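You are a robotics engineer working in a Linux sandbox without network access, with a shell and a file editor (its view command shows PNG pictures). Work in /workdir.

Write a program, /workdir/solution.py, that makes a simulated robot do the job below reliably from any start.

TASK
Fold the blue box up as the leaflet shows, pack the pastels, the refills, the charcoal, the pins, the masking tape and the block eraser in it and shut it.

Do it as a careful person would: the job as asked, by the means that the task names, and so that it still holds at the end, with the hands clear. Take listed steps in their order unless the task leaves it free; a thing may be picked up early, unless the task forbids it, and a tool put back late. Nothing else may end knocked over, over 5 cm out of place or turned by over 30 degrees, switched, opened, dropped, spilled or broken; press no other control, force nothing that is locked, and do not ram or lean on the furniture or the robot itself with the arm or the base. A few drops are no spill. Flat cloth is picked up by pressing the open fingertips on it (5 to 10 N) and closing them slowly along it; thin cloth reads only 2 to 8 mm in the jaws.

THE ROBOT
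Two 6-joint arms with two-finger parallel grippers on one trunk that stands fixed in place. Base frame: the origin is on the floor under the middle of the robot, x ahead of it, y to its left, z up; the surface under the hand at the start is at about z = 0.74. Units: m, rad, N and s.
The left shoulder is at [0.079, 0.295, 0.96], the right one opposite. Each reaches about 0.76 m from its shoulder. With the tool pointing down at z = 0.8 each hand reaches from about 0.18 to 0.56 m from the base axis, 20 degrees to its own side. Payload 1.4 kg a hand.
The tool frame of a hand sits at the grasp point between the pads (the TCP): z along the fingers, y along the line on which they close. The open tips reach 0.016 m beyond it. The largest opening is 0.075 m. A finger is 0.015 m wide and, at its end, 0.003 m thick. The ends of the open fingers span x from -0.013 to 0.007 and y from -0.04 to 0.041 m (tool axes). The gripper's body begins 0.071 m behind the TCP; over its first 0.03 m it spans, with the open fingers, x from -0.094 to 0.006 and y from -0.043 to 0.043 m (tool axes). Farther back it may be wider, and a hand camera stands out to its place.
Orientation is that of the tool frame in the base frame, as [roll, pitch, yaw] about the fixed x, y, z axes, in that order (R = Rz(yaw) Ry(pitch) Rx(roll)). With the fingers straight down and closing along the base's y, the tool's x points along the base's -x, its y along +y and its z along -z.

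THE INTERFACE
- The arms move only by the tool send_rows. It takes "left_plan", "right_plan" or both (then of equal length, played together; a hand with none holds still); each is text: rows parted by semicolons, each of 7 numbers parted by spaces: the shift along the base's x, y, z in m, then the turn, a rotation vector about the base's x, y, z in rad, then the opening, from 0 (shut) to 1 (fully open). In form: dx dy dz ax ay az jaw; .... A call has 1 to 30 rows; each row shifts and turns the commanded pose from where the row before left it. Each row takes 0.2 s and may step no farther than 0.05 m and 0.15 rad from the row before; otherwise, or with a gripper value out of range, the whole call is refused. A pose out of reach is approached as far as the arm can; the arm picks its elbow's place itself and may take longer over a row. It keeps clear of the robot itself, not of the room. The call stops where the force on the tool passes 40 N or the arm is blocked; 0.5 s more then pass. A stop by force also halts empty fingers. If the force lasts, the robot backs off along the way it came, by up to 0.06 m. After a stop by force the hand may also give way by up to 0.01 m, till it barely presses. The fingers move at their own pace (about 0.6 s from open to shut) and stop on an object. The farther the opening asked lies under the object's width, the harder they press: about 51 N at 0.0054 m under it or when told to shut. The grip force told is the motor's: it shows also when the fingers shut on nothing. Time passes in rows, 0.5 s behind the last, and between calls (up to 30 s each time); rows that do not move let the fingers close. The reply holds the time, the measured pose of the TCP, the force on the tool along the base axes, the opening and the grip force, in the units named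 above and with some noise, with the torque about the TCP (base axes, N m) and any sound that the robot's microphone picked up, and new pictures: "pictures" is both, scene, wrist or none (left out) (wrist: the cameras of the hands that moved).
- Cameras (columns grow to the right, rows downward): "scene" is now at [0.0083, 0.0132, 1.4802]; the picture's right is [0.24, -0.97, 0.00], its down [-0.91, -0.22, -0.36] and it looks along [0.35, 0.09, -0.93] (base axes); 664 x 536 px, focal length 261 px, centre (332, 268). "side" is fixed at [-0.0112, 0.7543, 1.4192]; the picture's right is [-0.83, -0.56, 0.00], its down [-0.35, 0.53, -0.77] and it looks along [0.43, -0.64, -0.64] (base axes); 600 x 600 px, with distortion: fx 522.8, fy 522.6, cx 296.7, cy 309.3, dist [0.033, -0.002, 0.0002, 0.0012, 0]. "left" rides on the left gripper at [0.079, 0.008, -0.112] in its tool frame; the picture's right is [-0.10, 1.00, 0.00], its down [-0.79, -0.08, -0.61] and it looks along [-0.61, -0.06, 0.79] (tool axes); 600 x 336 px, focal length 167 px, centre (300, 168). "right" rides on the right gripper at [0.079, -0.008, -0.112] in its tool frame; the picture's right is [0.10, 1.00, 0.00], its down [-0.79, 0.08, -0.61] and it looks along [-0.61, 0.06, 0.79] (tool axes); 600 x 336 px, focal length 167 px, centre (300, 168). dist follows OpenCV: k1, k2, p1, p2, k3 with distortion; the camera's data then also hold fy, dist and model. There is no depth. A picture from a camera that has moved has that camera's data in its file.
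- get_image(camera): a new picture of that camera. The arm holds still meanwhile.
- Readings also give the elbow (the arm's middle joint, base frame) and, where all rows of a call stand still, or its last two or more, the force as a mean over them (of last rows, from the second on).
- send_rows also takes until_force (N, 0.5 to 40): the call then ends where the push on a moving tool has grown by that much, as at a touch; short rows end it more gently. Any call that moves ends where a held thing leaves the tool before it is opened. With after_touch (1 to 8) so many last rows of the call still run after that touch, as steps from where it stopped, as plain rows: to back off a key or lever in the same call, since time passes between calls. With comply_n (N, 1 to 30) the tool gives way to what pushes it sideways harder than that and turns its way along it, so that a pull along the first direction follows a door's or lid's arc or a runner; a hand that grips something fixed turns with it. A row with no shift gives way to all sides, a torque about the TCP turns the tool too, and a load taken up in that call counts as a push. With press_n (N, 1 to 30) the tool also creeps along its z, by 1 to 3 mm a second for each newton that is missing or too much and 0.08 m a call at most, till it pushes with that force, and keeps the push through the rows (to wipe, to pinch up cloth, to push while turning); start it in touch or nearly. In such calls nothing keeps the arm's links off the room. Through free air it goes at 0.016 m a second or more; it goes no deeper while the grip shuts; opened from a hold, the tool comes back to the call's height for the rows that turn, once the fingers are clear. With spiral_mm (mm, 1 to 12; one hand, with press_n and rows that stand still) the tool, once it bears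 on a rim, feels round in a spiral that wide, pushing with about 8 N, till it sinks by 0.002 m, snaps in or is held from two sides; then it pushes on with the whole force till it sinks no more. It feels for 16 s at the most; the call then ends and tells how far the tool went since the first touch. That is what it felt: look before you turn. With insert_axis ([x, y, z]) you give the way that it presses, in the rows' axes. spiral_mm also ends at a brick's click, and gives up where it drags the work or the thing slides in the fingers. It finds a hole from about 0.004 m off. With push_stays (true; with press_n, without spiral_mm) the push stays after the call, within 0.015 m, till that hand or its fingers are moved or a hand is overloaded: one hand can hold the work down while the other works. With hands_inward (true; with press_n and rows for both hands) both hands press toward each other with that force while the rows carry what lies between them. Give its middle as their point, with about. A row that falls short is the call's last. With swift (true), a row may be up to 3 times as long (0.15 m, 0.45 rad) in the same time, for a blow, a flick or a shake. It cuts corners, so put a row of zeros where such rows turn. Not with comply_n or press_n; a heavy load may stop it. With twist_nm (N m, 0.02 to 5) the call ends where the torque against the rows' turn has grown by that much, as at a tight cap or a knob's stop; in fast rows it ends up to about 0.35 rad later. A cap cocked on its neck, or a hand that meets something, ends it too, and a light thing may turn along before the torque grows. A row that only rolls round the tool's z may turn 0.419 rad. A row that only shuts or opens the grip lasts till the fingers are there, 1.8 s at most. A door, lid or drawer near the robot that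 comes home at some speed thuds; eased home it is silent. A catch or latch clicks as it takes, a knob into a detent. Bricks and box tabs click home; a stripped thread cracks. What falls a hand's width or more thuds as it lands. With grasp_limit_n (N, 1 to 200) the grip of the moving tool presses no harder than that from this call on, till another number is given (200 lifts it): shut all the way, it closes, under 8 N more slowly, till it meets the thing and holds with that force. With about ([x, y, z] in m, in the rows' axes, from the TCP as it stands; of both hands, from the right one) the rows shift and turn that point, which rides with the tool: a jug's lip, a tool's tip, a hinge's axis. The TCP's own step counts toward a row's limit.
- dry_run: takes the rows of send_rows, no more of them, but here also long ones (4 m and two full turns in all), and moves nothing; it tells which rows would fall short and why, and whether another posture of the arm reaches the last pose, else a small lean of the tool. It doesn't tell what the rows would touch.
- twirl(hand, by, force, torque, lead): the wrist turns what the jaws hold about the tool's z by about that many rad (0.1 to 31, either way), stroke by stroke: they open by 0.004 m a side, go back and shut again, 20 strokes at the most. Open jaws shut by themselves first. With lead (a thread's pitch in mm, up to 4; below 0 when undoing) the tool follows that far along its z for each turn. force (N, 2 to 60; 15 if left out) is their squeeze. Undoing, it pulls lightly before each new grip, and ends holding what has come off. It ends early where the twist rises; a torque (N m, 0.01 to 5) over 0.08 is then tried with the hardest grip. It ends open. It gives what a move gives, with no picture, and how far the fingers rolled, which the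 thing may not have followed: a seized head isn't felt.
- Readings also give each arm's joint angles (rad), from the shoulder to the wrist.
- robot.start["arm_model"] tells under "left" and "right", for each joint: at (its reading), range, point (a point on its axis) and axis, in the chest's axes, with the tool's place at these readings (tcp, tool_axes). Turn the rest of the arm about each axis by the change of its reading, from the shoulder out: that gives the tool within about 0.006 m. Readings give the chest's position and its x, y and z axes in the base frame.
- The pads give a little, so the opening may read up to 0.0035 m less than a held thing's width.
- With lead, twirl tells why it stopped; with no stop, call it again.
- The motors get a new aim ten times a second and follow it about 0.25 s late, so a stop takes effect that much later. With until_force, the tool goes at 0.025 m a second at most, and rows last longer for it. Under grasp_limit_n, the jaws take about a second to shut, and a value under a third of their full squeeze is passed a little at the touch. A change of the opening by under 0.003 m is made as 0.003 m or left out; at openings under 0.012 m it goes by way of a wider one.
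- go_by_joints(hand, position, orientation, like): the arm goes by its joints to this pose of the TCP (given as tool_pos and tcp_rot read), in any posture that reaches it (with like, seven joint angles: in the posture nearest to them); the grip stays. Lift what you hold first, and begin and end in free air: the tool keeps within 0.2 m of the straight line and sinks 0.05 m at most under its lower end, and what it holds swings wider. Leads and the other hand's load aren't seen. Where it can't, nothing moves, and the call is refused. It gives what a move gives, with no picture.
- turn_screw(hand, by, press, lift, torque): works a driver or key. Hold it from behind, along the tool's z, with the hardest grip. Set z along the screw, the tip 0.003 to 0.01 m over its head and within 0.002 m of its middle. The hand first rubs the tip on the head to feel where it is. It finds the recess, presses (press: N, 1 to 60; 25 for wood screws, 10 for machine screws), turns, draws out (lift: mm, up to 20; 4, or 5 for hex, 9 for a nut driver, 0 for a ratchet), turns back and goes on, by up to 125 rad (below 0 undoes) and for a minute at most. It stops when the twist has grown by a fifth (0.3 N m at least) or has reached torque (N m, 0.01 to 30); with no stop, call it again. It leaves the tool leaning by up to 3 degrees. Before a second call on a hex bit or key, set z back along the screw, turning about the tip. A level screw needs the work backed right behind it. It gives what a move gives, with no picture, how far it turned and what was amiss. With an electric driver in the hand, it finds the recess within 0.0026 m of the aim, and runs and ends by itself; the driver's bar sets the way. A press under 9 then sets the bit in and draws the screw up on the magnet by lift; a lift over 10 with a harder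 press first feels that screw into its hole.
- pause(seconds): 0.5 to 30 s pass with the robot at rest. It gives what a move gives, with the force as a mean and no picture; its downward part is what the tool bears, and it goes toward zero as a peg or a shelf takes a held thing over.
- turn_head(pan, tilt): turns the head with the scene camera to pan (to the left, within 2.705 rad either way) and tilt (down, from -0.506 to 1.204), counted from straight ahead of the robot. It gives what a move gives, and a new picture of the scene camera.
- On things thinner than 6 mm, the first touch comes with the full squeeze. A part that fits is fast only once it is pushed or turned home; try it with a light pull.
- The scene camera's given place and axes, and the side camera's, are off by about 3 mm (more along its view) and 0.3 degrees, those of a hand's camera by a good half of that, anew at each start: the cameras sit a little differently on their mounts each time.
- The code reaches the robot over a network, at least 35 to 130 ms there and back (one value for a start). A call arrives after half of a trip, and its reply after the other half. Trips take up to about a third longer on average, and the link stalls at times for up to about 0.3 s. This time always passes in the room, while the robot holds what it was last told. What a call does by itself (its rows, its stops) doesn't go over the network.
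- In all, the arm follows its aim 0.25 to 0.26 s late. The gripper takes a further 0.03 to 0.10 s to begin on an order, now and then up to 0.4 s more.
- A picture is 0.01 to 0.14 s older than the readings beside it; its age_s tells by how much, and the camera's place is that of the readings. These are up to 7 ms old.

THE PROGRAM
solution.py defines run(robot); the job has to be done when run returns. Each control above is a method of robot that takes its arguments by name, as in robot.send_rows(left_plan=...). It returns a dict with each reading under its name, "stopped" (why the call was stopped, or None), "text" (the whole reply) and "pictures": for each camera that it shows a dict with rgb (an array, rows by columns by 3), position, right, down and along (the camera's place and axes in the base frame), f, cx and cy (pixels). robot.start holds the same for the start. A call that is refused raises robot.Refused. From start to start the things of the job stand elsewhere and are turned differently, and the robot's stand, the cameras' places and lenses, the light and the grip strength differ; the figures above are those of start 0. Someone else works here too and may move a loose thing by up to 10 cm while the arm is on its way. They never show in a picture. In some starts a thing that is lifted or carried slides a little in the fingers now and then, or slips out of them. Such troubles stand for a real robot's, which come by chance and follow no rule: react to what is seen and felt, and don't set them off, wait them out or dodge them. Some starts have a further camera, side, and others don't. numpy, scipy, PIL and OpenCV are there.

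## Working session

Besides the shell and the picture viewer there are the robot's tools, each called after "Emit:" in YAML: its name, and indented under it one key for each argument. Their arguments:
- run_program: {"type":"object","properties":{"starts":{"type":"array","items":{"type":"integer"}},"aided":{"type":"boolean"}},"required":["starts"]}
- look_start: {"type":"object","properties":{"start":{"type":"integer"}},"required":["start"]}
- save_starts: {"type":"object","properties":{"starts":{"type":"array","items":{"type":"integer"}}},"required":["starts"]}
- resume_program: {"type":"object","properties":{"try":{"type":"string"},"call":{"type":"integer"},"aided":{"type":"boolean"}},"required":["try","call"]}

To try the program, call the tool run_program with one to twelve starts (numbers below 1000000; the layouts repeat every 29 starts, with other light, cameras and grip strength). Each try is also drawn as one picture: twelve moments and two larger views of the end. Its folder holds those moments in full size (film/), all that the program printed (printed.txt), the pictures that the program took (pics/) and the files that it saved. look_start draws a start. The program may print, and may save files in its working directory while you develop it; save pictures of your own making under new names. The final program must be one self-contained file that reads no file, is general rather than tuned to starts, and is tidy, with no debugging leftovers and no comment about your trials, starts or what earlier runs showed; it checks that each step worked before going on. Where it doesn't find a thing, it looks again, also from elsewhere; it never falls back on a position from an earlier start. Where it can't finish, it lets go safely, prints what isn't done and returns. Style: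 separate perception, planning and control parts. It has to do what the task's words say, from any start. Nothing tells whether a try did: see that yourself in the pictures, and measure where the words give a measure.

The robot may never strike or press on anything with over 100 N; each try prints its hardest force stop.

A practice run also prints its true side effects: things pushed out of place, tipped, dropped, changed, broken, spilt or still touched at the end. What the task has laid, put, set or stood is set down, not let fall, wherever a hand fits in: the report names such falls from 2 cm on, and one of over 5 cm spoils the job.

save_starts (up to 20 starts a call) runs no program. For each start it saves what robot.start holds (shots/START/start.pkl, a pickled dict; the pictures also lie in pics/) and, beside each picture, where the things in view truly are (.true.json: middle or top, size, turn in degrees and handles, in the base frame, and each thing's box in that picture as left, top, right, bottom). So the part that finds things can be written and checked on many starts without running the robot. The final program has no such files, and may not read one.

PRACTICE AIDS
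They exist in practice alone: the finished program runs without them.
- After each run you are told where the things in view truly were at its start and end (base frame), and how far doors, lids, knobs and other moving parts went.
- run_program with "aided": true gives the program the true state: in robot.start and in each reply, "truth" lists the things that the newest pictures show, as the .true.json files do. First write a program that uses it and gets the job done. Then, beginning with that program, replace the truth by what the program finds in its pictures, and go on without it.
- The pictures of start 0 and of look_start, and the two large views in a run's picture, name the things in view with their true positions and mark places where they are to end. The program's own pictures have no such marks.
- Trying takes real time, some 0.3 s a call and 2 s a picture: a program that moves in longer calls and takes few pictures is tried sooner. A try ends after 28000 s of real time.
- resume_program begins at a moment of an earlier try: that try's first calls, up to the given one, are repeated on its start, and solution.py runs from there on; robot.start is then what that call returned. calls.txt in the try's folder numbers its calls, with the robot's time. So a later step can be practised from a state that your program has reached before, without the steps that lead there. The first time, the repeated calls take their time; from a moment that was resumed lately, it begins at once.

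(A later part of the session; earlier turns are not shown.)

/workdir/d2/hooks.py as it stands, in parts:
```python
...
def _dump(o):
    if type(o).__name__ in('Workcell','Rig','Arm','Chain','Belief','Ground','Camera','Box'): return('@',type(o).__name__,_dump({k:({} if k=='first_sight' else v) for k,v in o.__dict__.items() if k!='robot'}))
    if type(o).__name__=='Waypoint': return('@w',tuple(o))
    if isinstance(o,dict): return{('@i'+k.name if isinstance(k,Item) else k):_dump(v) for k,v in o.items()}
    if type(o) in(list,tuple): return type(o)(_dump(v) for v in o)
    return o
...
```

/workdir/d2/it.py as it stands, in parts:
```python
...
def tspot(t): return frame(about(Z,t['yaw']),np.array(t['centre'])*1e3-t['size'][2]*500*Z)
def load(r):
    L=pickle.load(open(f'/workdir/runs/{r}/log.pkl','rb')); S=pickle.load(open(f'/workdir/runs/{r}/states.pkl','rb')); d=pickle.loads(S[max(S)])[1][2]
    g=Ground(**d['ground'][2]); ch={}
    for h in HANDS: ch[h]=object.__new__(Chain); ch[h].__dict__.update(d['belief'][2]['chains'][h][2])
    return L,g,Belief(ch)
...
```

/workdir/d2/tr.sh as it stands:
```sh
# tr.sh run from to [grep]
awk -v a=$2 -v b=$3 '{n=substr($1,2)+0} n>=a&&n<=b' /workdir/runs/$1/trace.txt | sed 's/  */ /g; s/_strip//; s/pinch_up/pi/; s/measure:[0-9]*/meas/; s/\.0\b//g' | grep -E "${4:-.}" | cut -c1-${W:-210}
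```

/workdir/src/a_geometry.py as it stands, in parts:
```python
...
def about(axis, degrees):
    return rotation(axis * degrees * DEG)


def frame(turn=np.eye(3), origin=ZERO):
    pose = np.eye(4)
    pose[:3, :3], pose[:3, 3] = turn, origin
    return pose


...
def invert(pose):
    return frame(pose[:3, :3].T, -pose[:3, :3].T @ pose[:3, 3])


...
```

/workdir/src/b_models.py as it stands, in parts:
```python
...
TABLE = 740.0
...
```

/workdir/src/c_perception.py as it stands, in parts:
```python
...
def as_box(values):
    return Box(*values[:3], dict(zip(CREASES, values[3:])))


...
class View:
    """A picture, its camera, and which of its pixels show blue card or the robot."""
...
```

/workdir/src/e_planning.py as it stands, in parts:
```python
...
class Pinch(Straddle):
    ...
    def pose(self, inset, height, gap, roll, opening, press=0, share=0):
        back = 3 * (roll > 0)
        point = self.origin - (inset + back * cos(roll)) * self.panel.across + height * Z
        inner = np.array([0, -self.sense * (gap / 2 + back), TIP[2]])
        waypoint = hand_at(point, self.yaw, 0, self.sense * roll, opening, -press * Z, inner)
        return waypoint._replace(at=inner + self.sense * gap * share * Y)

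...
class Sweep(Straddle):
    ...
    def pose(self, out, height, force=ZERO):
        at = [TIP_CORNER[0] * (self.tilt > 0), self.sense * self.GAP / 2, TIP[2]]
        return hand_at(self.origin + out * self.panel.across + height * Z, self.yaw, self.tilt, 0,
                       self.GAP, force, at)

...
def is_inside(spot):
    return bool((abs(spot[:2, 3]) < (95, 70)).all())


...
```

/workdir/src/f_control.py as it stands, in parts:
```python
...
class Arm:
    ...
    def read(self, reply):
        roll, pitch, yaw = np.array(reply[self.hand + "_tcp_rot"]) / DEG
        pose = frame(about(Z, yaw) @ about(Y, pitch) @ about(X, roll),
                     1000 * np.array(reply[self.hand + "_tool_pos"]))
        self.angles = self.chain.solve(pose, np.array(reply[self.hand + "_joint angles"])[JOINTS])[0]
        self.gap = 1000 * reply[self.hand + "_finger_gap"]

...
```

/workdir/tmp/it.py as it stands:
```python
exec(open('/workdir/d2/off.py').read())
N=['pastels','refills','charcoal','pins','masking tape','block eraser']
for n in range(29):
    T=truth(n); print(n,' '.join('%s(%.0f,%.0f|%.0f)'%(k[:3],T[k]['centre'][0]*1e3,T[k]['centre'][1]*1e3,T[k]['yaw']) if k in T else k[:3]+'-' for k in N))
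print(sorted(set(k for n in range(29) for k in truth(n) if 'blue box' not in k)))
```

```bash
cd /workdir; W=220 bash d2/tr.sh 089_start71 478 540 | head -50; python3 - <<'P'
import pickle,numpy as np,cv2
L=pickle.load(open('runs/089_start71/log.pkl','rb'))
ims=[]
for r in L:
    if 483<=r['n']<=515 and r['name']!='scene':
        im=np.ascontiguousarray(r['pic']['rgb'][::-1,::-1,::-1]); cv2.putText(im,'%d %s'%(r['n'],r['tag']),(3,14),0,.5,(0,255,255),1); ims.append(im)
ims=ims[:6]
cv2.imwrite('tmp/w.png',np.vstack([np.hstack(ims[i:i+2]) for i in (0,2,4)]))
P
```

```text
#481 see stow:2694 r 156/160 box 366,-120,-8 (err -4.3,-0.3,0.2) !nfe=81/90 !ffe=84/90 
#481 item r refills 404,-142,742 y-8 in 41,-16 y-0 true 409,-143,743 y-8 t0
#481 => @464 stow refills -1-0 y0
#481 STEP 13 pack the charcoal
#484 Stow room 20 hand=left cost=0 turn=0 tilt=0 grasp 0 t0 r0 s22 -> 365,-75,0 by WallGrip
#486 see slide:2435 r 210/215 box 366,-121,-8 (err -3.9,-1.2,0.2) !nfe=79/90 !ffe=84/90 
#492 see slide:2443 r 225/232 box 366,-75,-0 (err -5.3,0.2,0.9) !nfe=80/90 
#492 Stow room 20 hand=left cost=0 turn=0 tilt=0 grasp 0 t0 r0 s22 
#495 item l charcoal 385,276,742 y82 true 391,287,745 y85 t0
#497 item l charcoal 387,287,742 y86 true 391,287,745 y85 t0
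#503 see stow:2687 l 301/314 box 366,-75,-0 (err -5.1,0.4,0.6) !nfe=80/90 
#509 see stow:2694 l 283/288 box 366,-75,-0 (err -4.5,0.1,0.7) !inn=103/98 !nfe=80/90 
#509 item l charcoal 335,-103,742 y-2 in -31,-28 y-2 true 339,-103,743 y-1 t0
#509 => @484 stow charcoal +13-1 y2
#509 Stow room 20 hand=left cost=6 turn=0 tilt=0 grasp 0 t0 r-4 s10 
#511 item l charcoal 333,-105,742 y-2 in -33,-30 y-2 true 339,-103,743 y-1 t0
#515 item l charcoal 325,-105,742 y-2 in -41,-30 y-2 true 339,-103,743 y-1 t0
#515 TROUBLE Trouble the charcoal is no longer between the fingers
#519 item s charcoal 336,-103,742 y-4 in -30,-28 y-4 true 339,-103,743 y-1 t0
#519 Stow room 20 hand=left cost=7 turn=0 tilt=10 grasp 0 t10 r-4 s10 
#521 item l charcoal 335,-103,742 y-2 in -31,-28 y-2 true 339,-103,743 y-1 t0
#524 item l charcoal 254,-86,742 y82 true 339,-103,743 y-1 t0
#524 TROUBLE Trouble the charcoal is no longer between the fingers
#528 item s charcoal 336,-103,742 y-4 in -30,-28 y-4 true 339,-103,743 y-1 t0
#528 Stow room 20 hand=left cost=7 turn=0 tilt=10 grasp 0 t10 r-4 s10 
#530 item l charcoal 334,-103,742 y-2 in -32,-28 y-2 true 339,-103,743 y-1 t0
#532 item l charcoal 251,-86,742 y82 true 339,-103,743 y-1 t0
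#532 TROUBLE Trouble the charcoal is no longer between the fingers
#536 item s charcoal 336,-103,742 y-4 in -30,-28 y-4 true 339,-103,743 y-1 t0
#536 Stow room 20 hand=left cost=7 turn=0 tilt=10 grasp 0 t10 r-4 s10 
#538 item l charcoal 335,-103,742 y-2 in -31,-28 y-2 true 339,-103,743 y-1 t0
#540 item l charcoal 252,-84,742 y82 true 339,-103,743 y-1 t0
#540 TROUBLE Trouble the charcoal is no longer between the fingers
```

View /workdir/tmp/w.png

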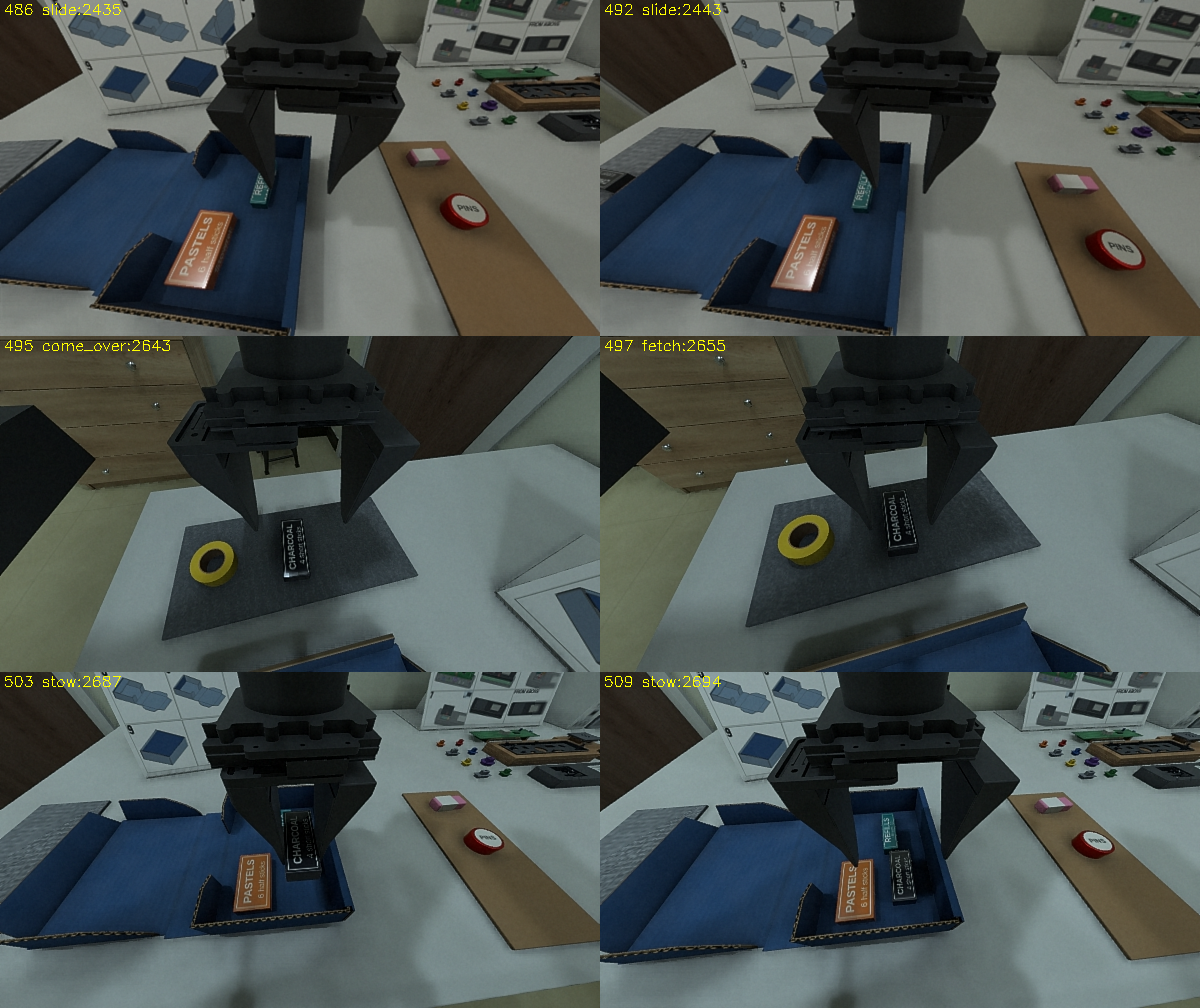

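```bash
cd /workdir; cat d2/off.py; ls runs | grep -E '^08[1-9]' | tr '\n' ' '; grep -n "^def \|^class \|^    def " src/e_planning.py | sed -n 1,200p | tr '\n' ';' | sed 's/    def //g; s/def //g' | cut -c1-5000
```

```text
import glob,json,pickle,sys,time,os
for _f in sorted(glob.glob('/workdir/src/[a-z]_*.py')): exec(compile(open(_f).read(),_f,'exec'))
np.set_printoptions(precision=2,suppress=True,linewidth=200)
def start(n): return pickle.load(open(f'/workdir/shots/{n}/start.pkl','rb'))
def truth(n):
    o={}
    for f in glob.glob(f'/workdir/shots/{n}/pics/*.true.json'):
        j=json.load(open(f)); j=j if isinstance(j,list) else next(v for v in j.values() if isinstance(v,list))
        for t in j: o[t['name']]=t
    return o
def start_view(n,cam='scene'):
    st=start(n); ch={h:Chain(st,h) for h in HANDS}; b=Belief(ch)
    post={h:(np.array(st[h+'_joint angles'])[JOINTS],75) for h in HANDS}
    return View(cam,st['pictures'][cam],b,post),b
def sheet(ims,cols,path='/workdir/tmp/a.png'):
    ims=list(ims)
    while len(ims)%cols: ims.append(0*ims[0])
    cv2.imwrite(path,np.vstack([np.hstack(ims[i:i+cols]) for i in range(0,len(ims),cols)]))
081_start14 081_start15 081_start27 081_start5 082_start29 082_start30 082_start31 082_start33 082_start43 082_start54 083_start33 084_start59 084_start60 084_start61 084_start62 084_start64 084_start65 084_start67 084_start68 085_start60 086_start60 087_start68 088_start62 088_start64 088_start67 088_start68 088_start70 088_start71 088_start74 089_start69 089_start70 089_start71 089_start74 089_start75 089_start76 089_start77 089_start78 5:class Waypoint(NamedTuple):;13:shifted(self, u=0, v=0, z=0):;16:opened(self, gap):;19:on(self, box):;26:wrench(self):;30:hand_at(point, yaw=0, tilt=0, roll=0, gap=0, force=ZERO, at=TIP, moment=ZERO):;43:class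 Way:;48:keys(self):;52:partner_keys(self):;56:footing(self):;60:brinks(self):;66:class Straddle(Way):;73:__post_init__(self):;81:class Pinch(Straddle):;86:pose(self, inset, height, gap, roll, opening, press=0, share=0):;93:above(self):;96:lowered(self, height, press=0):;100:drawing(self, waypoint):;104:shut(self):;108:inset(self, tool, gap):;111:rolling(self, inset, gap):;115:leaving(self, inset, gap, held):;120:keys(self):;123:footing(self):;126:brinks(self):;131:class Sweep(Straddle):;137:pose(self, out, height, force=ZERO):;142:at_angle(self, angle, effort=1):;157:beside(self, off, up):;160:above(self):;163:bending(self):;168:leaving(self):;172:keys(self):;177:class EarTurn(Way):;186:pose(self, turn, gap, height=HEIGHT, place=None):;193:around(self, height=HEIGHT):;197:turning(self, start, end):;200:keys(self):;208:is_raised(strip):;212:strip_point(angles, beyond):;220:class Crack(Way):;231:pose(self, point, slope, gap=0, moment=0, force=(0, 0)):;238:along(self, angles, beyond, gap=0, moment=None):;245:bending(self, start, end, beyond, moment):;250:taken(self):;254:approach(self):;268:regripping(self):;276:beyond(tool):;281:bend(tool):;285:keys(self):;292:class Tuck(Way):;297:pose(self, point, gap, roll, force=(0, 0)):;301:behind(self, point, push=0):;305:over(self, total):;313:clamp(self, height, press=0):;316:start(self):;319:raising(self):;323:rolling(self):;327:keys(self):;333:class WallPress(Way):;338:pose(self, height=50, press=0):;341:keys(self):;346:class WallGrip(Way):;353:pose(self, height=27, gap=0):;359:keys(self):;364:class Drag(Way):;370:pair(self, height=CARD, press=0):;374:keys(self):;377:partner_keys(self):;380:footing(self):;384:lid_point(back, lid, along, flap=0, down=0, out=0):;392:class LidWay(Way):;400:holding(self, height=27, gap=0, force=(0, 0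), moment=0):;404:partner_keys(self):;409:class LidLift(LidWay):;412:pose(self, back, down=21, gap=0, lift=0):;419:keys(self):;425:class LidPush(LidWay):;428:pose(self, back, off=0, push=0):;435:keys(self):;441:class LidClose(LidWay):;445:spanning(self, back, lid, push=0, slant=0, off=12, out=0, brace=0):;460:backstop(self, roll, push, off=0):;464:pointing(self, point, force=(0, 0)):;467:on_flap(self, lid, flap, push, down, out=2):;470:start(self):;473:raising(self):;481:handing_over(self):;486:lowering(self):;491:withdrawing(self):;494:ready(self):;497:tucking(self):;504:pressing(self):;509:_pairs(self):;514:keys(self):;517:partner_keys(self):;522:class Grasp(Way):;533:width(self):;536:pose(self, spare):;544:above(self):;547:keys(self):;552:class Stow(Way):;558:pose(self, height=0, spare=7):;562:keys(self):;566:lid_ways(kind, angles, tilts):;571:pinches(name, angle):;577:sweeps(name, angle, peak):;583:ear_turns(name, angles, peak):;589:cracks(angles):;593:tucks():;597:wall_presses(offset):;601:grips_to_slide(box):;610:is_locked(angles):;615:is_inside(spot):;619:offset(item, spot, other):;625:is_clear(item, spot):;631:is_stowed(item, spot):;642:slabs(shapes):;654:off_card(points, found, radii=0):;659:off_things(waypoint, found):;665:off_trunk(balls):;670:apart(balls, others):;676:reach(chain, poses, gaps):;684:poses_of(waypoints):;689:class Plan:;698:class Planner:;702:__init__(self, belief, ground):;706:arrange(self, ways, shapes=(), spots=(), press=0, moves=0):;717:_best(self, boxes, grips, costs, ways, shapes, spots, press):;746:_room_of(self, way, places):;763:_holds(spots, press, shapes):;772:_reach_holds(self, hand, place, holds, shapes):;782:_places(self):;809:stows(self, item, spots):;827:_grasps(self, hand, item, spot, turns, found):;840:route(self, hand, postures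, goal, gap):;863:overlooks(self):;875:lookouts(self, names, cameras):;
```

```bash
cd /workdir; sed -n 380,640p src/e_planning.py
```

```text
    def footing(self):
        return np.array([[self.offset - 10, v, 0] for v in self.SPOTS.values()])


def lid_point(back, lid, along, flap=0, down=0, out=0):
    """(v, z) so far along the lid, then down the flap, then off the outer face."""
    return (np.array([PANELS["back"].hinge[1], CARD / 2]) + 47.1 * direction(back)
            + along * direction(back + lid) + down * direction(back + lid + flap)
            + out * direction(back + lid + flap - 90))


@dataclass
class LidWay(Way):
    """The left hand works on the lid, from behind; the right hand holds the front wall."""
    back: float
    lid: float
    flap: float
    tilt: float
    MIDDLE, LID = -5, PANELS["lid"].depth

    def holding(self, height=27, gap=0, force=(0, 0), moment=0):
        """The moment presses the back of the floor on the table."""
        return hand_at([self.MIDDLE, -70.8, height], gap=gap, force=np.r_[0, force], moment=-moment * X)

    def partner_keys(self):
        return [self.holding(HOVER + 12, 35)] + [self.holding()] * (len(self.keys()) - 1)


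@dataclass
class LidLift(LidWay):
    """Takes the flap and lifts the lid with the back wall, pulling the two into line."""

    def pose(self, back, down=21, gap=0, lift=0):
        rise = back - self.back
        flap = self.flap - min(0.5 * rise, 15)
        point = lid_point(back, self.lid, self.LID + min(0.3 * rise, 8) * (lift > 0), flap, down)
        return hand_at(np.r_[self.MIDDLE, point], 0, self.tilt, back + self.lid + flap - 90, gap,
                       np.r_[0, lift * direction(back + 90)])

    def keys(self):
        return [self.pose(self.back, 75, 30), self.pose(self.back), self.pose(25), self.pose(50),
                self.pose(24, 65, 30)]


@dataclass
class LidPush(LidWay):
    """Pushes the lifted lid up from below till the back wall stands."""

    def pose(self, back, off=0, push=0):
        slope = max(back, 48)
        point = (lid_point(back, self.lid, self.LID, out=CARD / 2) - 22 * direction(slope)
                 + off * direction(slope - 90))
        return hand_at(np.r_[self.MIDDLE, point], 0, self.tilt, -58, 0,
                       np.r_[0, push * direction(back + 90)], [0, -3, TIP[2]])

    def keys(self):
        return [self.pose(self.back, 30).shifted(0, 25, 45), self.pose(self.back, 30),
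                self.pose(60), self.pose(94), self.pose(48, 25).shifted(0, 30, 30)]


@dataclass
class LidClose(LidWay):
    """The left hand spans lid and back wall; the right one holds against it, then guides the flap."""
    ROLL, AJAR = 66, 68

    def spanning(self, back, lid, push=0, slant=0, off=12, out=0, brace=0):
        """The leading finger on the lid, the trailing one so far off the back wall."""
        lid = max(lid, self.lid)
        point = lid_point(back, lid, np.interp(lid, [30, 60], [48, 56]), out=CARD / 2 + out)
        trail = np.array([75.5 + off, 32]) - point
        if back < 90:
            gap, roll = min(OPEN, (point[1] - 36) / 0.92), self.ROLL
        elif length(trail) < OPEN:
            gap, roll = length(trail), min(self.ROLL, -heading(trail))
        else:
            gap, roll = OPEN, min(self.ROLL, np.arccos(min(trail[0] / OPEN, 1)) / DEG)
        force = np.r_[0, push * direction(90 + back + lid + slant)] - brace * Y
        at = [0, -gap / 2 - np.interp(back + lid + roll, [170, 185], [3, 0]), TIP[2]]
        return hand_at(np.r_[self.MIDDLE, point], 0, self.tilt, -roll, gap, force, at)

    def backstop(self, roll, push, off=0):
        return hand_at([self.MIDDLE, -75.5 - off, 30 + roll / 7], 0, self.tilt, roll, 30, push * Y,
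                       [TIP[0], -15, TIP[2]])

    def pointing(self, point, force=(0, 0)):
        return hand_at(np.r_[self.MIDDLE, point], 0, self.tilt, self.ROLL, 0, np.r_[0, force])

    def on_flap(self, lid, flap, push, down, out=2):
        return self.pointing(lid_point(90, lid, self.LID, flap, down, out), push * direction(180 + lid + flap))

    def start(self):
        return self.spanning(self.back, self.lid, out=15).shifted(0, 60, 40)

    def raising(self):
        """(left, right) waypoints till the lid leans over the box."""
        backs = np.linspace(min(self.back, 85), 90, 6)
        return [(self.spanning(back, 0, (back - backs[0]) / 20), self.holding(force=(hold, -8)))
                for back, hold in zip(backs, (0, 0, 0, 1, 1, 2))] + [
            (self.spanning(90, lid, push), self.holding(force=(hold, -8)))
            for lid, push, hold in ((12, 4, 3), (22, 6, 4), (30, 6.5, 4))]

    def handing_over(self):
        return [(self.spanning(90, 30, 6.5), self.holding(force=(4, 0)))] + [
            (self.spanning(90, lid, 6.5), self.backstop(roll, 4))
            for lid, roll in ((30, 10), (33, 25), (36, 40), (38, 55))]

    def lowering(self):
        return [(self.spanning(90, lid, push, slant, off), self.backstop(55, hold))
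                for lid, push, slant, off, hold in ((45, 6.5, 3, 10, 3), (52, 6, 6, 7, 2),
                                                    (60, 5, 8, 6, 1.5), (self.AJAR, 4.5, 10, 5, 1))]

    def withdrawing(self):
        return [self.backstop(55, 0, 6), self.backstop(55, 0, 35), self.pointing((-120, 86))]

    def ready(self):
        return self.spanning(90, self.AJAR, 4.5, 10, 1), self.on_flap(self.AJAR, self.flap, 0, 24, 15)

    def tucking(self):
        stages = [(self.AJAR, push, flap, bend, down) for push, flap, bend, down in zip(
            (4, 3, 3, 3.5), np.linspace(self.flap, 110, 4), (0, 1.5, 3.5, 5.5), (28, 26, 24, 22))]
        stages += [(72, 5, 108, 5.5, 21), (77, 5, 106, 6, 18)]
        return [(self.spanning(90, lid, push, 10, 1, brace=0.88 * bend), self.on_flap(lid, flap, bend, down))
                for lid, push, flap, bend, down in stages]

    def pressing(self):
        return [(self.spanning(90, 81, 5, 5, 1, brace=4), self.on_flap(81, 100, 5, 12)),
                (self.spanning(90, 84, 5, 0, 1), self.pointing((-85, 62))),
                (self.spanning(90, 90, 9, 0, 1), self.pointing((-95, 70)))]

    def _pairs(self):
        return ([(self.start(), self.holding(HOVER + 12, 35))] + self.raising()[::4] + self.handing_over()[2::2]
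                + [(self.lowering()[-1][0], right) for right in self.withdrawing()]
                + self.tucking()[3::2] + self.pressing()[::2])

    def keys(self):
        return [left for left, _ in self._pairs()]

    def partner_keys(self):
        return [right for _, right in self._pairs()]


@dataclass
class Grasp(Way):
    """Takes an item from above.  Spare: by how much the fingers open wider than it."""
    item: Item
    spot: np.ndarray
    turn: float
    tilt: float
    roll: float
    spare: float
    MIDDLE = (-1.5, 0, 12)

    @property
    def width(self):
        return self.item.size[0 if self.turn % 180 else 1]

    def pose(self, spare):
        """A rolled hand goes lower, so that its upper finger gets hold as well."""
        gap = min(self.width + spare, OPEN)
        waypoint = hand_at(ZERO, self.turn, self.tilt, self.roll, gap, at=self.MIDDLE)
        tips = apply(waypoint.pose, np.r_[finger_points(gap, 1, [0]), finger_points(gap, -1, [0])])
        lift = np.clip(8 - self.width * abs(sin(self.roll)), 0, 4.5) - tips[:, 2].min()
        return waypoint._replace(pose=self.spot @ waypoint.shifted(z=lift).pose)

    def above(self):
        return self.pose(OPEN).shifted(z=HOVER - 12)

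    def keys(self):
        return [self.above(), self.pose(self.spare)]


@dataclass
class Stow(Way):
    """Sets a grasped item down in its slot; one that hangs askew pivots flat between the pads."""
    grasp: Grasp
    turn: float
    tilt: float

    def pose(self, height=0, spare=7):
        lying = replace(self.grasp, spot=self.grasp.item.home, turn=self.turn, tilt=self.tilt, roll=0)
        return lying.pose(spare).shifted(z=height)

    def keys(self):
        return [self.pose(HOVER), self.pose()]


def lid_ways(kind, angles, tilts):
    return [kind("left", abs(tilt - tilts[0]) / 2, angles["back"], angles["lid"], angles["flap"], tilt)
            for tilt in tilts]


def pinches(name, angle):
    stride = PANELS[name].width / 4 if name in SIDES else 15
    return [Pinch(hand, 2 * abs(k) + 44 - roll, name, angle, k * stride, sense, roll)
            for hand in HANDS for k in (0, -1, 1) for sense in (1, -1) for roll in (44, 37)]


def sweeps(name, angle, peak):
    stride = PANELS[name].width / 4 if name in SIDES else 15
    return [Sweep(hand, abs(k) + tilt / 10, name, angle, k * stride, sense, tilt, peak)
            for hand in HANDS for k in (0, -1, 1) for sense in (1, -1) for tilt in (0, 12, 25)]


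def ear_turns(name, angles, peak):
    angle, wall = angles[name], angles[PANELS[name].parent]
    return [EarTurn(hand, lead / 8, name, angle, wall, max(angle, 0) + lead, peak)
            for hand in HANDS for lead in range(0, 49, 8)]


def cracks(angles):
    return [Crack(hand, tilt / 2, angles, tilt) for hand in HANDS for tilt in (0, 10)]


def tucks():
    return [Tuck(hand, abs(tilt - 10) / 4, tilt) for hand in HANDS for tilt in (10, 0, 20)]


def wall_presses(offset):
    return [WallPress(hand, tilt / 2, offset, tilt) for hand in HANDS for tilt in (0, 10)]


def grips_to_slide(box):
    names = [side for side in SIDES if box.angles[side] > 72] + ["front"] * is_locked(box.angles)
    if not names:
        return [Drag("left", abs(offset + 30) / 20, offset, -box.yaw / 2) for offset in (-60, -30, 0, 30)]
    return [WallGrip(hand, abs(offset) / 20 + tilt / 10 + 3 * (name in SIDES), name, offset, sense, tilt)
            for name in names for hand in HANDS for offset in (0, -35, 35) for sense in (1, -1)
            for tilt in (0, 15)]


def is_locked(angles):
    """Only its tabs keep the front wall upright."""
    return bool(angles["front"] > 83)


def is_inside(spot):
    return bool((abs(spot[:2, 3]) < (95, 70)).all())


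def offset(item, spot, other):
    """By how much an item has shifted and turned between two spots."""
    turn = 0 if item.round else abs(wrap(heading(spot[:2, 0]) - heading(other[:2, 0]), 180))
    return length(spot[:2, 3] - other[:2, 3]), turn


def is_clear(item, spot):
    """Whether an item in the box leaves room for the lid's wings and flap."""
    extent = np.full(2, item.size[0] / 2) if item.round else abs(spot[:2, :2]) @ item.size[:2] / 2
    return bool((abs(spot[:2, 3] - (0, 1.5)) + extent < (87.5, 61.5)).all())


def is_stowed(item, spot):
    shift, turn = offset(item, spot, item.home)
    return shift < 7 and turn < 10 and is_clear(item, spot)


# ---- room ----------------------------------------------------------------------------

AMPLE = 20          # clearance beyond which more is no better
NO_ROOM = -99.0
```

```bash
cd /workdir; sed -n 640,898p src/e_planning.py
```

```text
def slabs(shapes):
    """The panels that stand off the table in any of these shapes: (frames, centres, half sizes)."""
    found = []
    for angles in shapes:
        for name, fold in panel_frames(angles).items():
            if fold[2, 2] < 0.98 or fold[2, 3] > 6 or name == "flap":
                corners = np.array(PANELS[name].outline)
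                found.append((invert(fold), np.r_[corners.min(0) + corners.max(0), CARD] / 2,
                              np.r_[np.ptp(corners, axis=0), CARD] / 2))
    return found


def off_card(points, found, radii=0):
    return np.min([(length(np.maximum(abs(apply(fold, points) - centre) - half, 0)) - radii).min(-1)
                   for fold, centre, half in found], axis=0)


def off_things(waypoint, found):
    """How near the hand comes to any of these slabs."""
    fingers = [finger_points(waypoint.gap, side, range(0, 73, 4)) for side in (1, -1)]
    return off_card(apply(waypoint.pose, np.vstack([HAND_BODY] + fingers)), found)


def off_trunk(balls):
    """From the platform that carries the arms."""
    return (length(np.maximum(balls[..., [0, 2]] - (170, 868), 0)) - RADII).min(-1)


def apart(balls, others):
    squares = ((balls ** 2).sum(-1)[..., None] + (others ** 2).sum(-1)[..., None, :]
               - 2 * balls @ others.swapaxes(-1, -2))
    return (np.sqrt(abs(squares)) - RADII - RADII[:, None]).min((-1, -2))


def reach(chain, poses, gaps):
    """The room that an arm has at each of these poses, and its balls."""
    angles, miss = chain.solve(poses)
    balls = arm_balls(chain, angles, gaps)
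    room = np.minimum(150 * chain.slack(angles), off_trunk(balls) + 4)
    return np.where(miss < 0.5, room, NO_ROOM), balls


def poses_of(waypoints):
    return np.array([w.pose for w in waypoints]), np.array([w.gap for w in waypoints], float)


@dataclass
class Plan:
    score: float = NO_ROOM
    room: float = NO_ROOM
    box: Box = None             # where the box has to lie
    way: Way = None
    hold: Waypoint = None       # of the other hand, which presses the box on the table
    grip: Way = None            # by which the box is slid there


class Planner:
    """Chooses where the box lies, which hand does what, and how the arms get there."""
    STATION = np.array([375, -75, 0])

    def __init__(self, belief, ground):
        self.chains = {hand: belief.true_chain(hand) for hand in HANDS}
        self.box, self.ground = belief.box, ground

    def arrange(self, ways, shapes=(), spots=(), press=0, moves=0):
        """The best of these ways, with a hold on one of the spots if there are any.

        The more often the box has been moved for it, the less room will do.
        """
        best = self._best([self.box], [None], [0], ways, shapes, spots, press)
        if best.room >= (12, 7, 3, NO_ROOM)[moves]:
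            return best
        moved = self._best(*self._places(), ways, shapes, spots, press)
        return max(best, moved, key=lambda plan: plan.score)

    def _best(self, boxes, grips, costs, ways, shapes, spots, press):
        best = Plan()
        if not boxes:
            return best
        places = np.array([box.pose for box in boxes])
        rooms, balls = zip(*(self._room_of(way, places) for way in ways))
        rooms = np.minimum(rooms, AMPLE)
        charges = np.add.outer([way.cost for way in ways], costs)
        holds = self._holds(spots, press, shapes) if len(spots) else None
        reached = {}
        for flat in np.argsort(charges - rooms, axis=None)[:400]:
            w, p = np.unravel_index(flat, rooms.shape)
            room, hold, charge = rooms[w, p], None, charges[w, p]
            if room - charge <= best.score:
                break
            if holds:
                key = (OTHER[ways[w].hand], p)
                if key not in reached:
                    reached[key] = self._reach_holds(key[0], places[p], holds, shapes)
                own, own_balls, index = reached[key]
                if not len(index):
                    continue
                own = np.minimum(own, apart(own_balls[:, None], balls[w][p]).min(1) - 6).clip(None, room)
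                choice = np.argmax(own - holds[1][index])
                room, hold, charge = own[choice], holds[0][index[choice]], charge + holds[1][index[choice]]
            if room - charge > best.score:
                best = Plan(room - charge, room, boxes[p], ways[w], hold, grips[p])
        return best

    def _room_of(self, way, places):
        poses, gaps = poses_of(way.keys())
        room, balls = reach(self.chains[way.hand], places[:, None] @ poses, gaps)
        if way.partner_keys():
            others, other_gaps = poses_of(way.partner_keys())
            other, other_balls = reach(self.chains[OTHER[way.hand]], places[:, None] @ others, other_gaps)
            room = np.min([room, other, apart(balls, other_balls) - 6], axis=0)
        room = room.min(1)
        points = np.vstack([apply(pose, finger_points(gap, side, (0, 20)))
                            for pose, gap in zip(poses, gaps) for side in (1, -1)])
        for low, spare in ((points[points[:, 2] < 8], 8), (points[points[:, 2] < 26], 24)):
            room = np.minimum(room, self.ground.room(apply(places, low)).min(1, initial=AMPLE) + spare)
        footing, brinks = (apply(places, points)[..., 0] - self.ground.edge
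                           for points in (way.footing(), way.brinks()))
        return np.c_[room, 1.5 * np.c_[footing, abs(brinks)] - 6].min(1), balls

    @staticmethod
    def _holds(spots, press, shapes):
        """Waypoints that press on the spots, what each costs, and its room among the panels."""
        choices = lattice(range(len(spots)), range(-140, 141, 20), (0, 12, 22, 32, 42))
        holds = [hand_at(np.r_[spots[int(k)], CARD], yaw, tilt, 0, 15, -press * Z, TIP_CORNER)
                 for k, yaw, tilt in choices]
        room = 2 * off_card(apply(poses_of(holds)[0], hand_points(15)), slabs(shapes)) + 4
        keep = room > 8
        return list(itertools.compress(holds, keep)), (choices @ [0.4, 0, 0.05])[keep], room[keep]

    def _reach_holds(self, hand, place, holds, shapes):
        poses = poses_of(holds[0])[0]
        room, balls = reach(self.chains[hand], place @ poses, 15)
        index = np.flatnonzero((room > 4) & (apply(place @ poses, TIP)[:, 0] > self.ground.edge + 15))
        if not len(index):
            return room[index], balls[index], index
        above = reach(self.chains[hand], frame(origin=HOVER * Z) @ place @ poses[index], 15)[0]
        links = off_card(apply(invert(place), balls[index, 8:]), slabs(shapes), RADII[8:])
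        return np.min([room[index], holds[2][index], above + 6, 2 * links + 4], axis=0), balls[index], index

    def _places(self):
        """Where the box can be slid to: the boxes, the grips for it, and what each costs."""
        here = np.array([self.box.x, self.box.y, self.box.yaw])
        places = lattice(range(335, 476, 10), range(-195, 76, 15), range(-40, 41, 8))
        places = places[places[:, 0] > self.ground.edge + 65]
        outline = mark_places(self.box.placed(0, 0, 0), np.arange(0, len(MARK_PANEL), 3))[0] - TABLE * Z
        outline = outline[outline[:, 2] < 24]
        least = min(10, self.ground.room(apply(self.box.pose, outline)).min())
        tight = np.zeros(len(places))
        for share in (1, 0.5, 0.25, 0.75, 0.12):
            poses = np.array([self.box.placed(*(here + share * (place - here))).pose for place in places])
            points = apply(poses.reshape(-1, 4, 4), outline)
            tight = np.maximum(tight, (10 if share == 1 else least) - self.ground.room(points).min(1))
            keep = (tight < 10) & (points[..., 0].max(1) < self.ground.limit + 5)
            places, tight = places[keep], tight[keep]
        boxes = [self.box.placed(*place) for place in places]
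        poses = np.array([box.pose for box in [self.box] + boxes])
        grips = [grip for grip in grips_to_slide(self.box) if self._room_of(grip, poses[:1])[0][0] > 4]
        if not grips or not boxes:
            return [], [], []
        rooms = np.array([self._room_of(grip, poses)[0] for grip in grips])
        rooms = np.minimum(rooms[:, 1:], rooms[:, :1]).clip(None, AMPLE)
        choice = (rooms - [[grip.cost] for grip in grips]).argmax(0)
        costs = 3 + 1.2 * tight + length((places - self.STATION) * [1, 1, 3]) / 25
        good = np.flatnonzero(rooms[choice, np.arange(len(boxes))] > 4)
        return [boxes[k] for k in good], [grips[choice[k]] for k in good], costs[good]

    def stows(self, item, spots):
        """The ways to put an item in its slot, each with its best grasp.  Spots: of all, in the box frame."""
        found = slabs([self.box.angles]) + [
            (invert(spot), other.size[2] / 2 * Z, np.array(other.size) / 2)
            for other, spot in spots.items() if other != item]
        turns = range(0, 360, 30 if item.round else 90 if item.size[0] < OPEN - 18 else 180)
        ways = []
        for hand in HANDS:
            grasps = self._grasps(hand, item, spots[item], turns, found)
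            for turn, tilt in lattice(turns, (0, 10, 20, 30)):
                fitting = [(grasp.cost + (grasp.tilt - tilt) ** 2 / 80, k) for k, grasp in enumerate(grasps)
                           if (item.round or (grasp.turn - turn) % 180 == 0) and abs(grasp.tilt - tilt) <= 30]
                if fitting:
                    cost, best = min(fitting)
                    way = Stow(hand, cost, grasps[best], turn, tilt)
                    ways.append(replace(way, cost=cost + 3 * max(5 - off_things(way.pose(), found), 0)))
        return sorted(ways, key=lambda way: way.cost)[:30]

    def _grasps(self, hand, item, spot, turns, found):
        rolls = [0] if item.round else [0, *lattice((1, -1), (4, 8, 12, 15, 18, 21)).prod(1)]
        grasps = [Grasp(hand, abs(tilt) / 8 + abs(roll) / 2 + (22 - spare) / 3, item, spot, turn, tilt, roll, spare)
                  for turn, tilt, roll, spare in lattice(turns, (-20, -10, 0, 10, 20, 28, 35), rolls, (22, 10))]
        poses, gaps = poses_of([key for grasp in grasps for key in grasp.keys()])
        rooms = reach(self.chains[hand], self.box.pose @ poses, gaps)[0].reshape(-1, 2).min(1)
        usable = []
        for grasp, room in zip(itertools.compress(grasps, rooms > 3), rooms[rooms > 3]):
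            free = off_things(grasp.pose(grasp.spare), found)
            if free > 1.5:
                usable.append(replace(grasp, cost=grasp.cost + max(12 - room, 0) / 2 + 2 * max(7 - free, 0)))
        return usable

    def route(self, hand, postures, goal, gap):
        """Joint angles by way of which an arm gets to a goal through free air."""
        chain, start = self.chains[hand], postures[hand][0]
        other = arm_balls(self.chains[OTHER[hand]], *postures[OTHER[hand]])
        found, body = slabs([self.box.angles]), hand_points(max(gap, postures[hand][1]))
        to_box, parked = invert(self.box.pose), chain.solve(PARKED[hand].pose)[0]

        def room(angles):
            points, balls = apply(to_box @ chain.forward(angles)[0], body), arm_balls(chain, angles, gap)
            return np.min([off_card(points, found), off_card(apply(to_box, balls[:, 8:]), found, RADII[8:]),
                           points[..., 2].min(-1) - 25, off_trunk(balls), apart(balls, other),
                           200 * chain.slack(angles) + 5])

        def raised(angles, by):
            return chain.solve(frame(origin=by * Z) @ chain.forward(angles)[0], angles)[0]

        def worth(nodes):
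            path = np.vstack([np.linspace(a, b, 14) for a, b in zip([start] + nodes, nodes)])
            return min(room(path) + 2, room(np.array([start, goal])), AMPLE) - len(nodes)

        lifts = [([], [])] + [([raised(start, by)], [raised(goal, by)]) for by in (50, 110)]
        return max((up + via + down + [goal] for via in ([], [parked]) for up, down in lifts), key=worth)

    def overlooks(self):
        """For each hand that can: (hand, waypoint) from which the floor of the box shows."""
        found, results = slabs([self.box.angles]), []
        for hand, chain in self.chains.items():
            target = apply(self.box.pose, (HOVER + 25) * Z)
            points = [hand_at(target, chain.bearing(target), tilt, gap=OPEN) for tilt in (0, 15, 30)]
            poses = poses_of(points)[0]
            usable = ((reach(chain, poses, OPEN)[0] > 10)
                      & (off_card(apply(invert(self.box.pose) @ poses, hand_points(OPEN)), found) > 15))
            results += [(hand, waypoint) for waypoint in itertools.compress(points, usable)][:1]
        return results

    def lookouts(self, names, cameras):
        """For each hand that can: (worth, hand, waypoint) from which the creases' angles show best."""
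        columns = [3 + CREASES.index(name) for name in names]
        carried = np.flatnonzero(CARRIED[MARK_PANEL][:, np.array(columns) - 3].any(1))
        target = mark_places(self.box, carried)[0].mean(0)
        found, to_box, results = slabs([self.box.angles]), invert(self.box.pose), []
        for hand, (camera, free) in cameras.items():
            chain = self.chains[hand]
            choices = lattice((-50, -25, 0, 25, 50), (0, 20, 40), (45, 85))
            points = [hand_at(target, chain.bearing(target) + turn, tilt, gap=OPEN, at=(12, 0, TIP[2] + off))
                      for turn, tilt, off in choices]
            points = [w.shifted(z=max(0, TABLE + HOVER - apply(w.pose, TIP)[2])) for w in points]
            poses = poses_of(points)[0]
            usable = ((reach(chain, poses, OPEN)[0] > 12)
                      & (off_card(apply(to_box @ poses, hand_points(OPEN)), found) > 20))
            ranked = []
            for waypoint in itertools.compress(points, usable):
                seeing = replace(camera, pose=waypoint.pose @ camera.pose)
                marks = visible_marks(seeing, free, self.box)
                slopes = mark_slopes(seeing, self.box, marks.index, marks.normal)[2][:, columns]
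                ranked.append((np.log((slopes ** 2).sum(0) + 0.01).mean(), hand, waypoint))
            results += [max(ranked, key=lambda entry: entry[0])] if ranked else []
        return sorted(results, key=lambda entry: -entry[0])
```

```bash
cd /workdir; export OMP_NUM_THREADS=1 OPENBLAS_NUM_THREADS=1; cat > tmp/ds.py <<'P'
__name__='x'
exec(open('/workdir/d2/it.py').read())
D=[]
for r in sorted(os.listdir('/workdir/runs')):
    if not('079'<r[:3]<'099') or not os.path.exists(f'/workdir/runs/{r}/log.pkl'): continue
    try: L,g,b=load(r)
    except Exception as e: print(r,e); continue
    seen={}
    for x in L:
        if 'items' not in x or x['name']=='scene' or 'box' not in x: continue
        b.mean=x.get('post_mean',x['mean']); 
        for nm,near,got in x['items']:
            t=x['truth'].get(nm); tb=x['truth'].get('blue box')
            if not t or not near or abs(t.get('tilt',0))>5: continue
            kind=x['tag'].split(':')[0]
            seen[kind,nm]=seen.get((kind,nm),0)+1
            if seen[kind,nm]>2: continue
            v=View(x['name'],x['pic'],b,x['post']); T=tspot(t)
            if tb: 
                M=as_box(x['box']).pose@invert(frame(about(Z,tb['yaw']),(*np.array(tb['centre'][:2])*1e3,TABLE)))
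                ins=is_inside(invert(as_box(x['box']).pose)@T)
                if ins: T=M@T
                else: T=frame(origin=np.r_[x['box'][:2]-np.array(tb['centre'][:2])*1e3,0])@T
            else: ins=False
            D.append(dict(run=r,n=x['n'],kind=kind,nm=nm,near=near[0],T=T,ins=ins,cam=_dump(v.camera) if 0 else (v.camera.pose,v.camera.focal,v.camera.centre,v.camera.shape),colour=v.colour.astype(np.float16),free=v.free.astype(np.uint8),g=g.__dict__))
pickle.dump(D,open('/workdir/tmp/ds.pkl','wb'))
import collections; print(len(D),collections.Counter((d['kind'],d['ins']) for d in D))
P
python3 tmp/ds.py; ls -la tmp/ds.pkl; df -h /workdir | tail -1
```

```text
301 Counter({('stow', True): 104, ('fetch', False): 101, ('come_over', False): 45, ('look_inside', True): 37, ('fetch', True): 11, ('come_over', True): 3})
-rw-r--r-- 1 agent agent 430327447 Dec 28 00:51 tmp/ds.pkl
/dev/vda        252G   11G   71G  13% /
```

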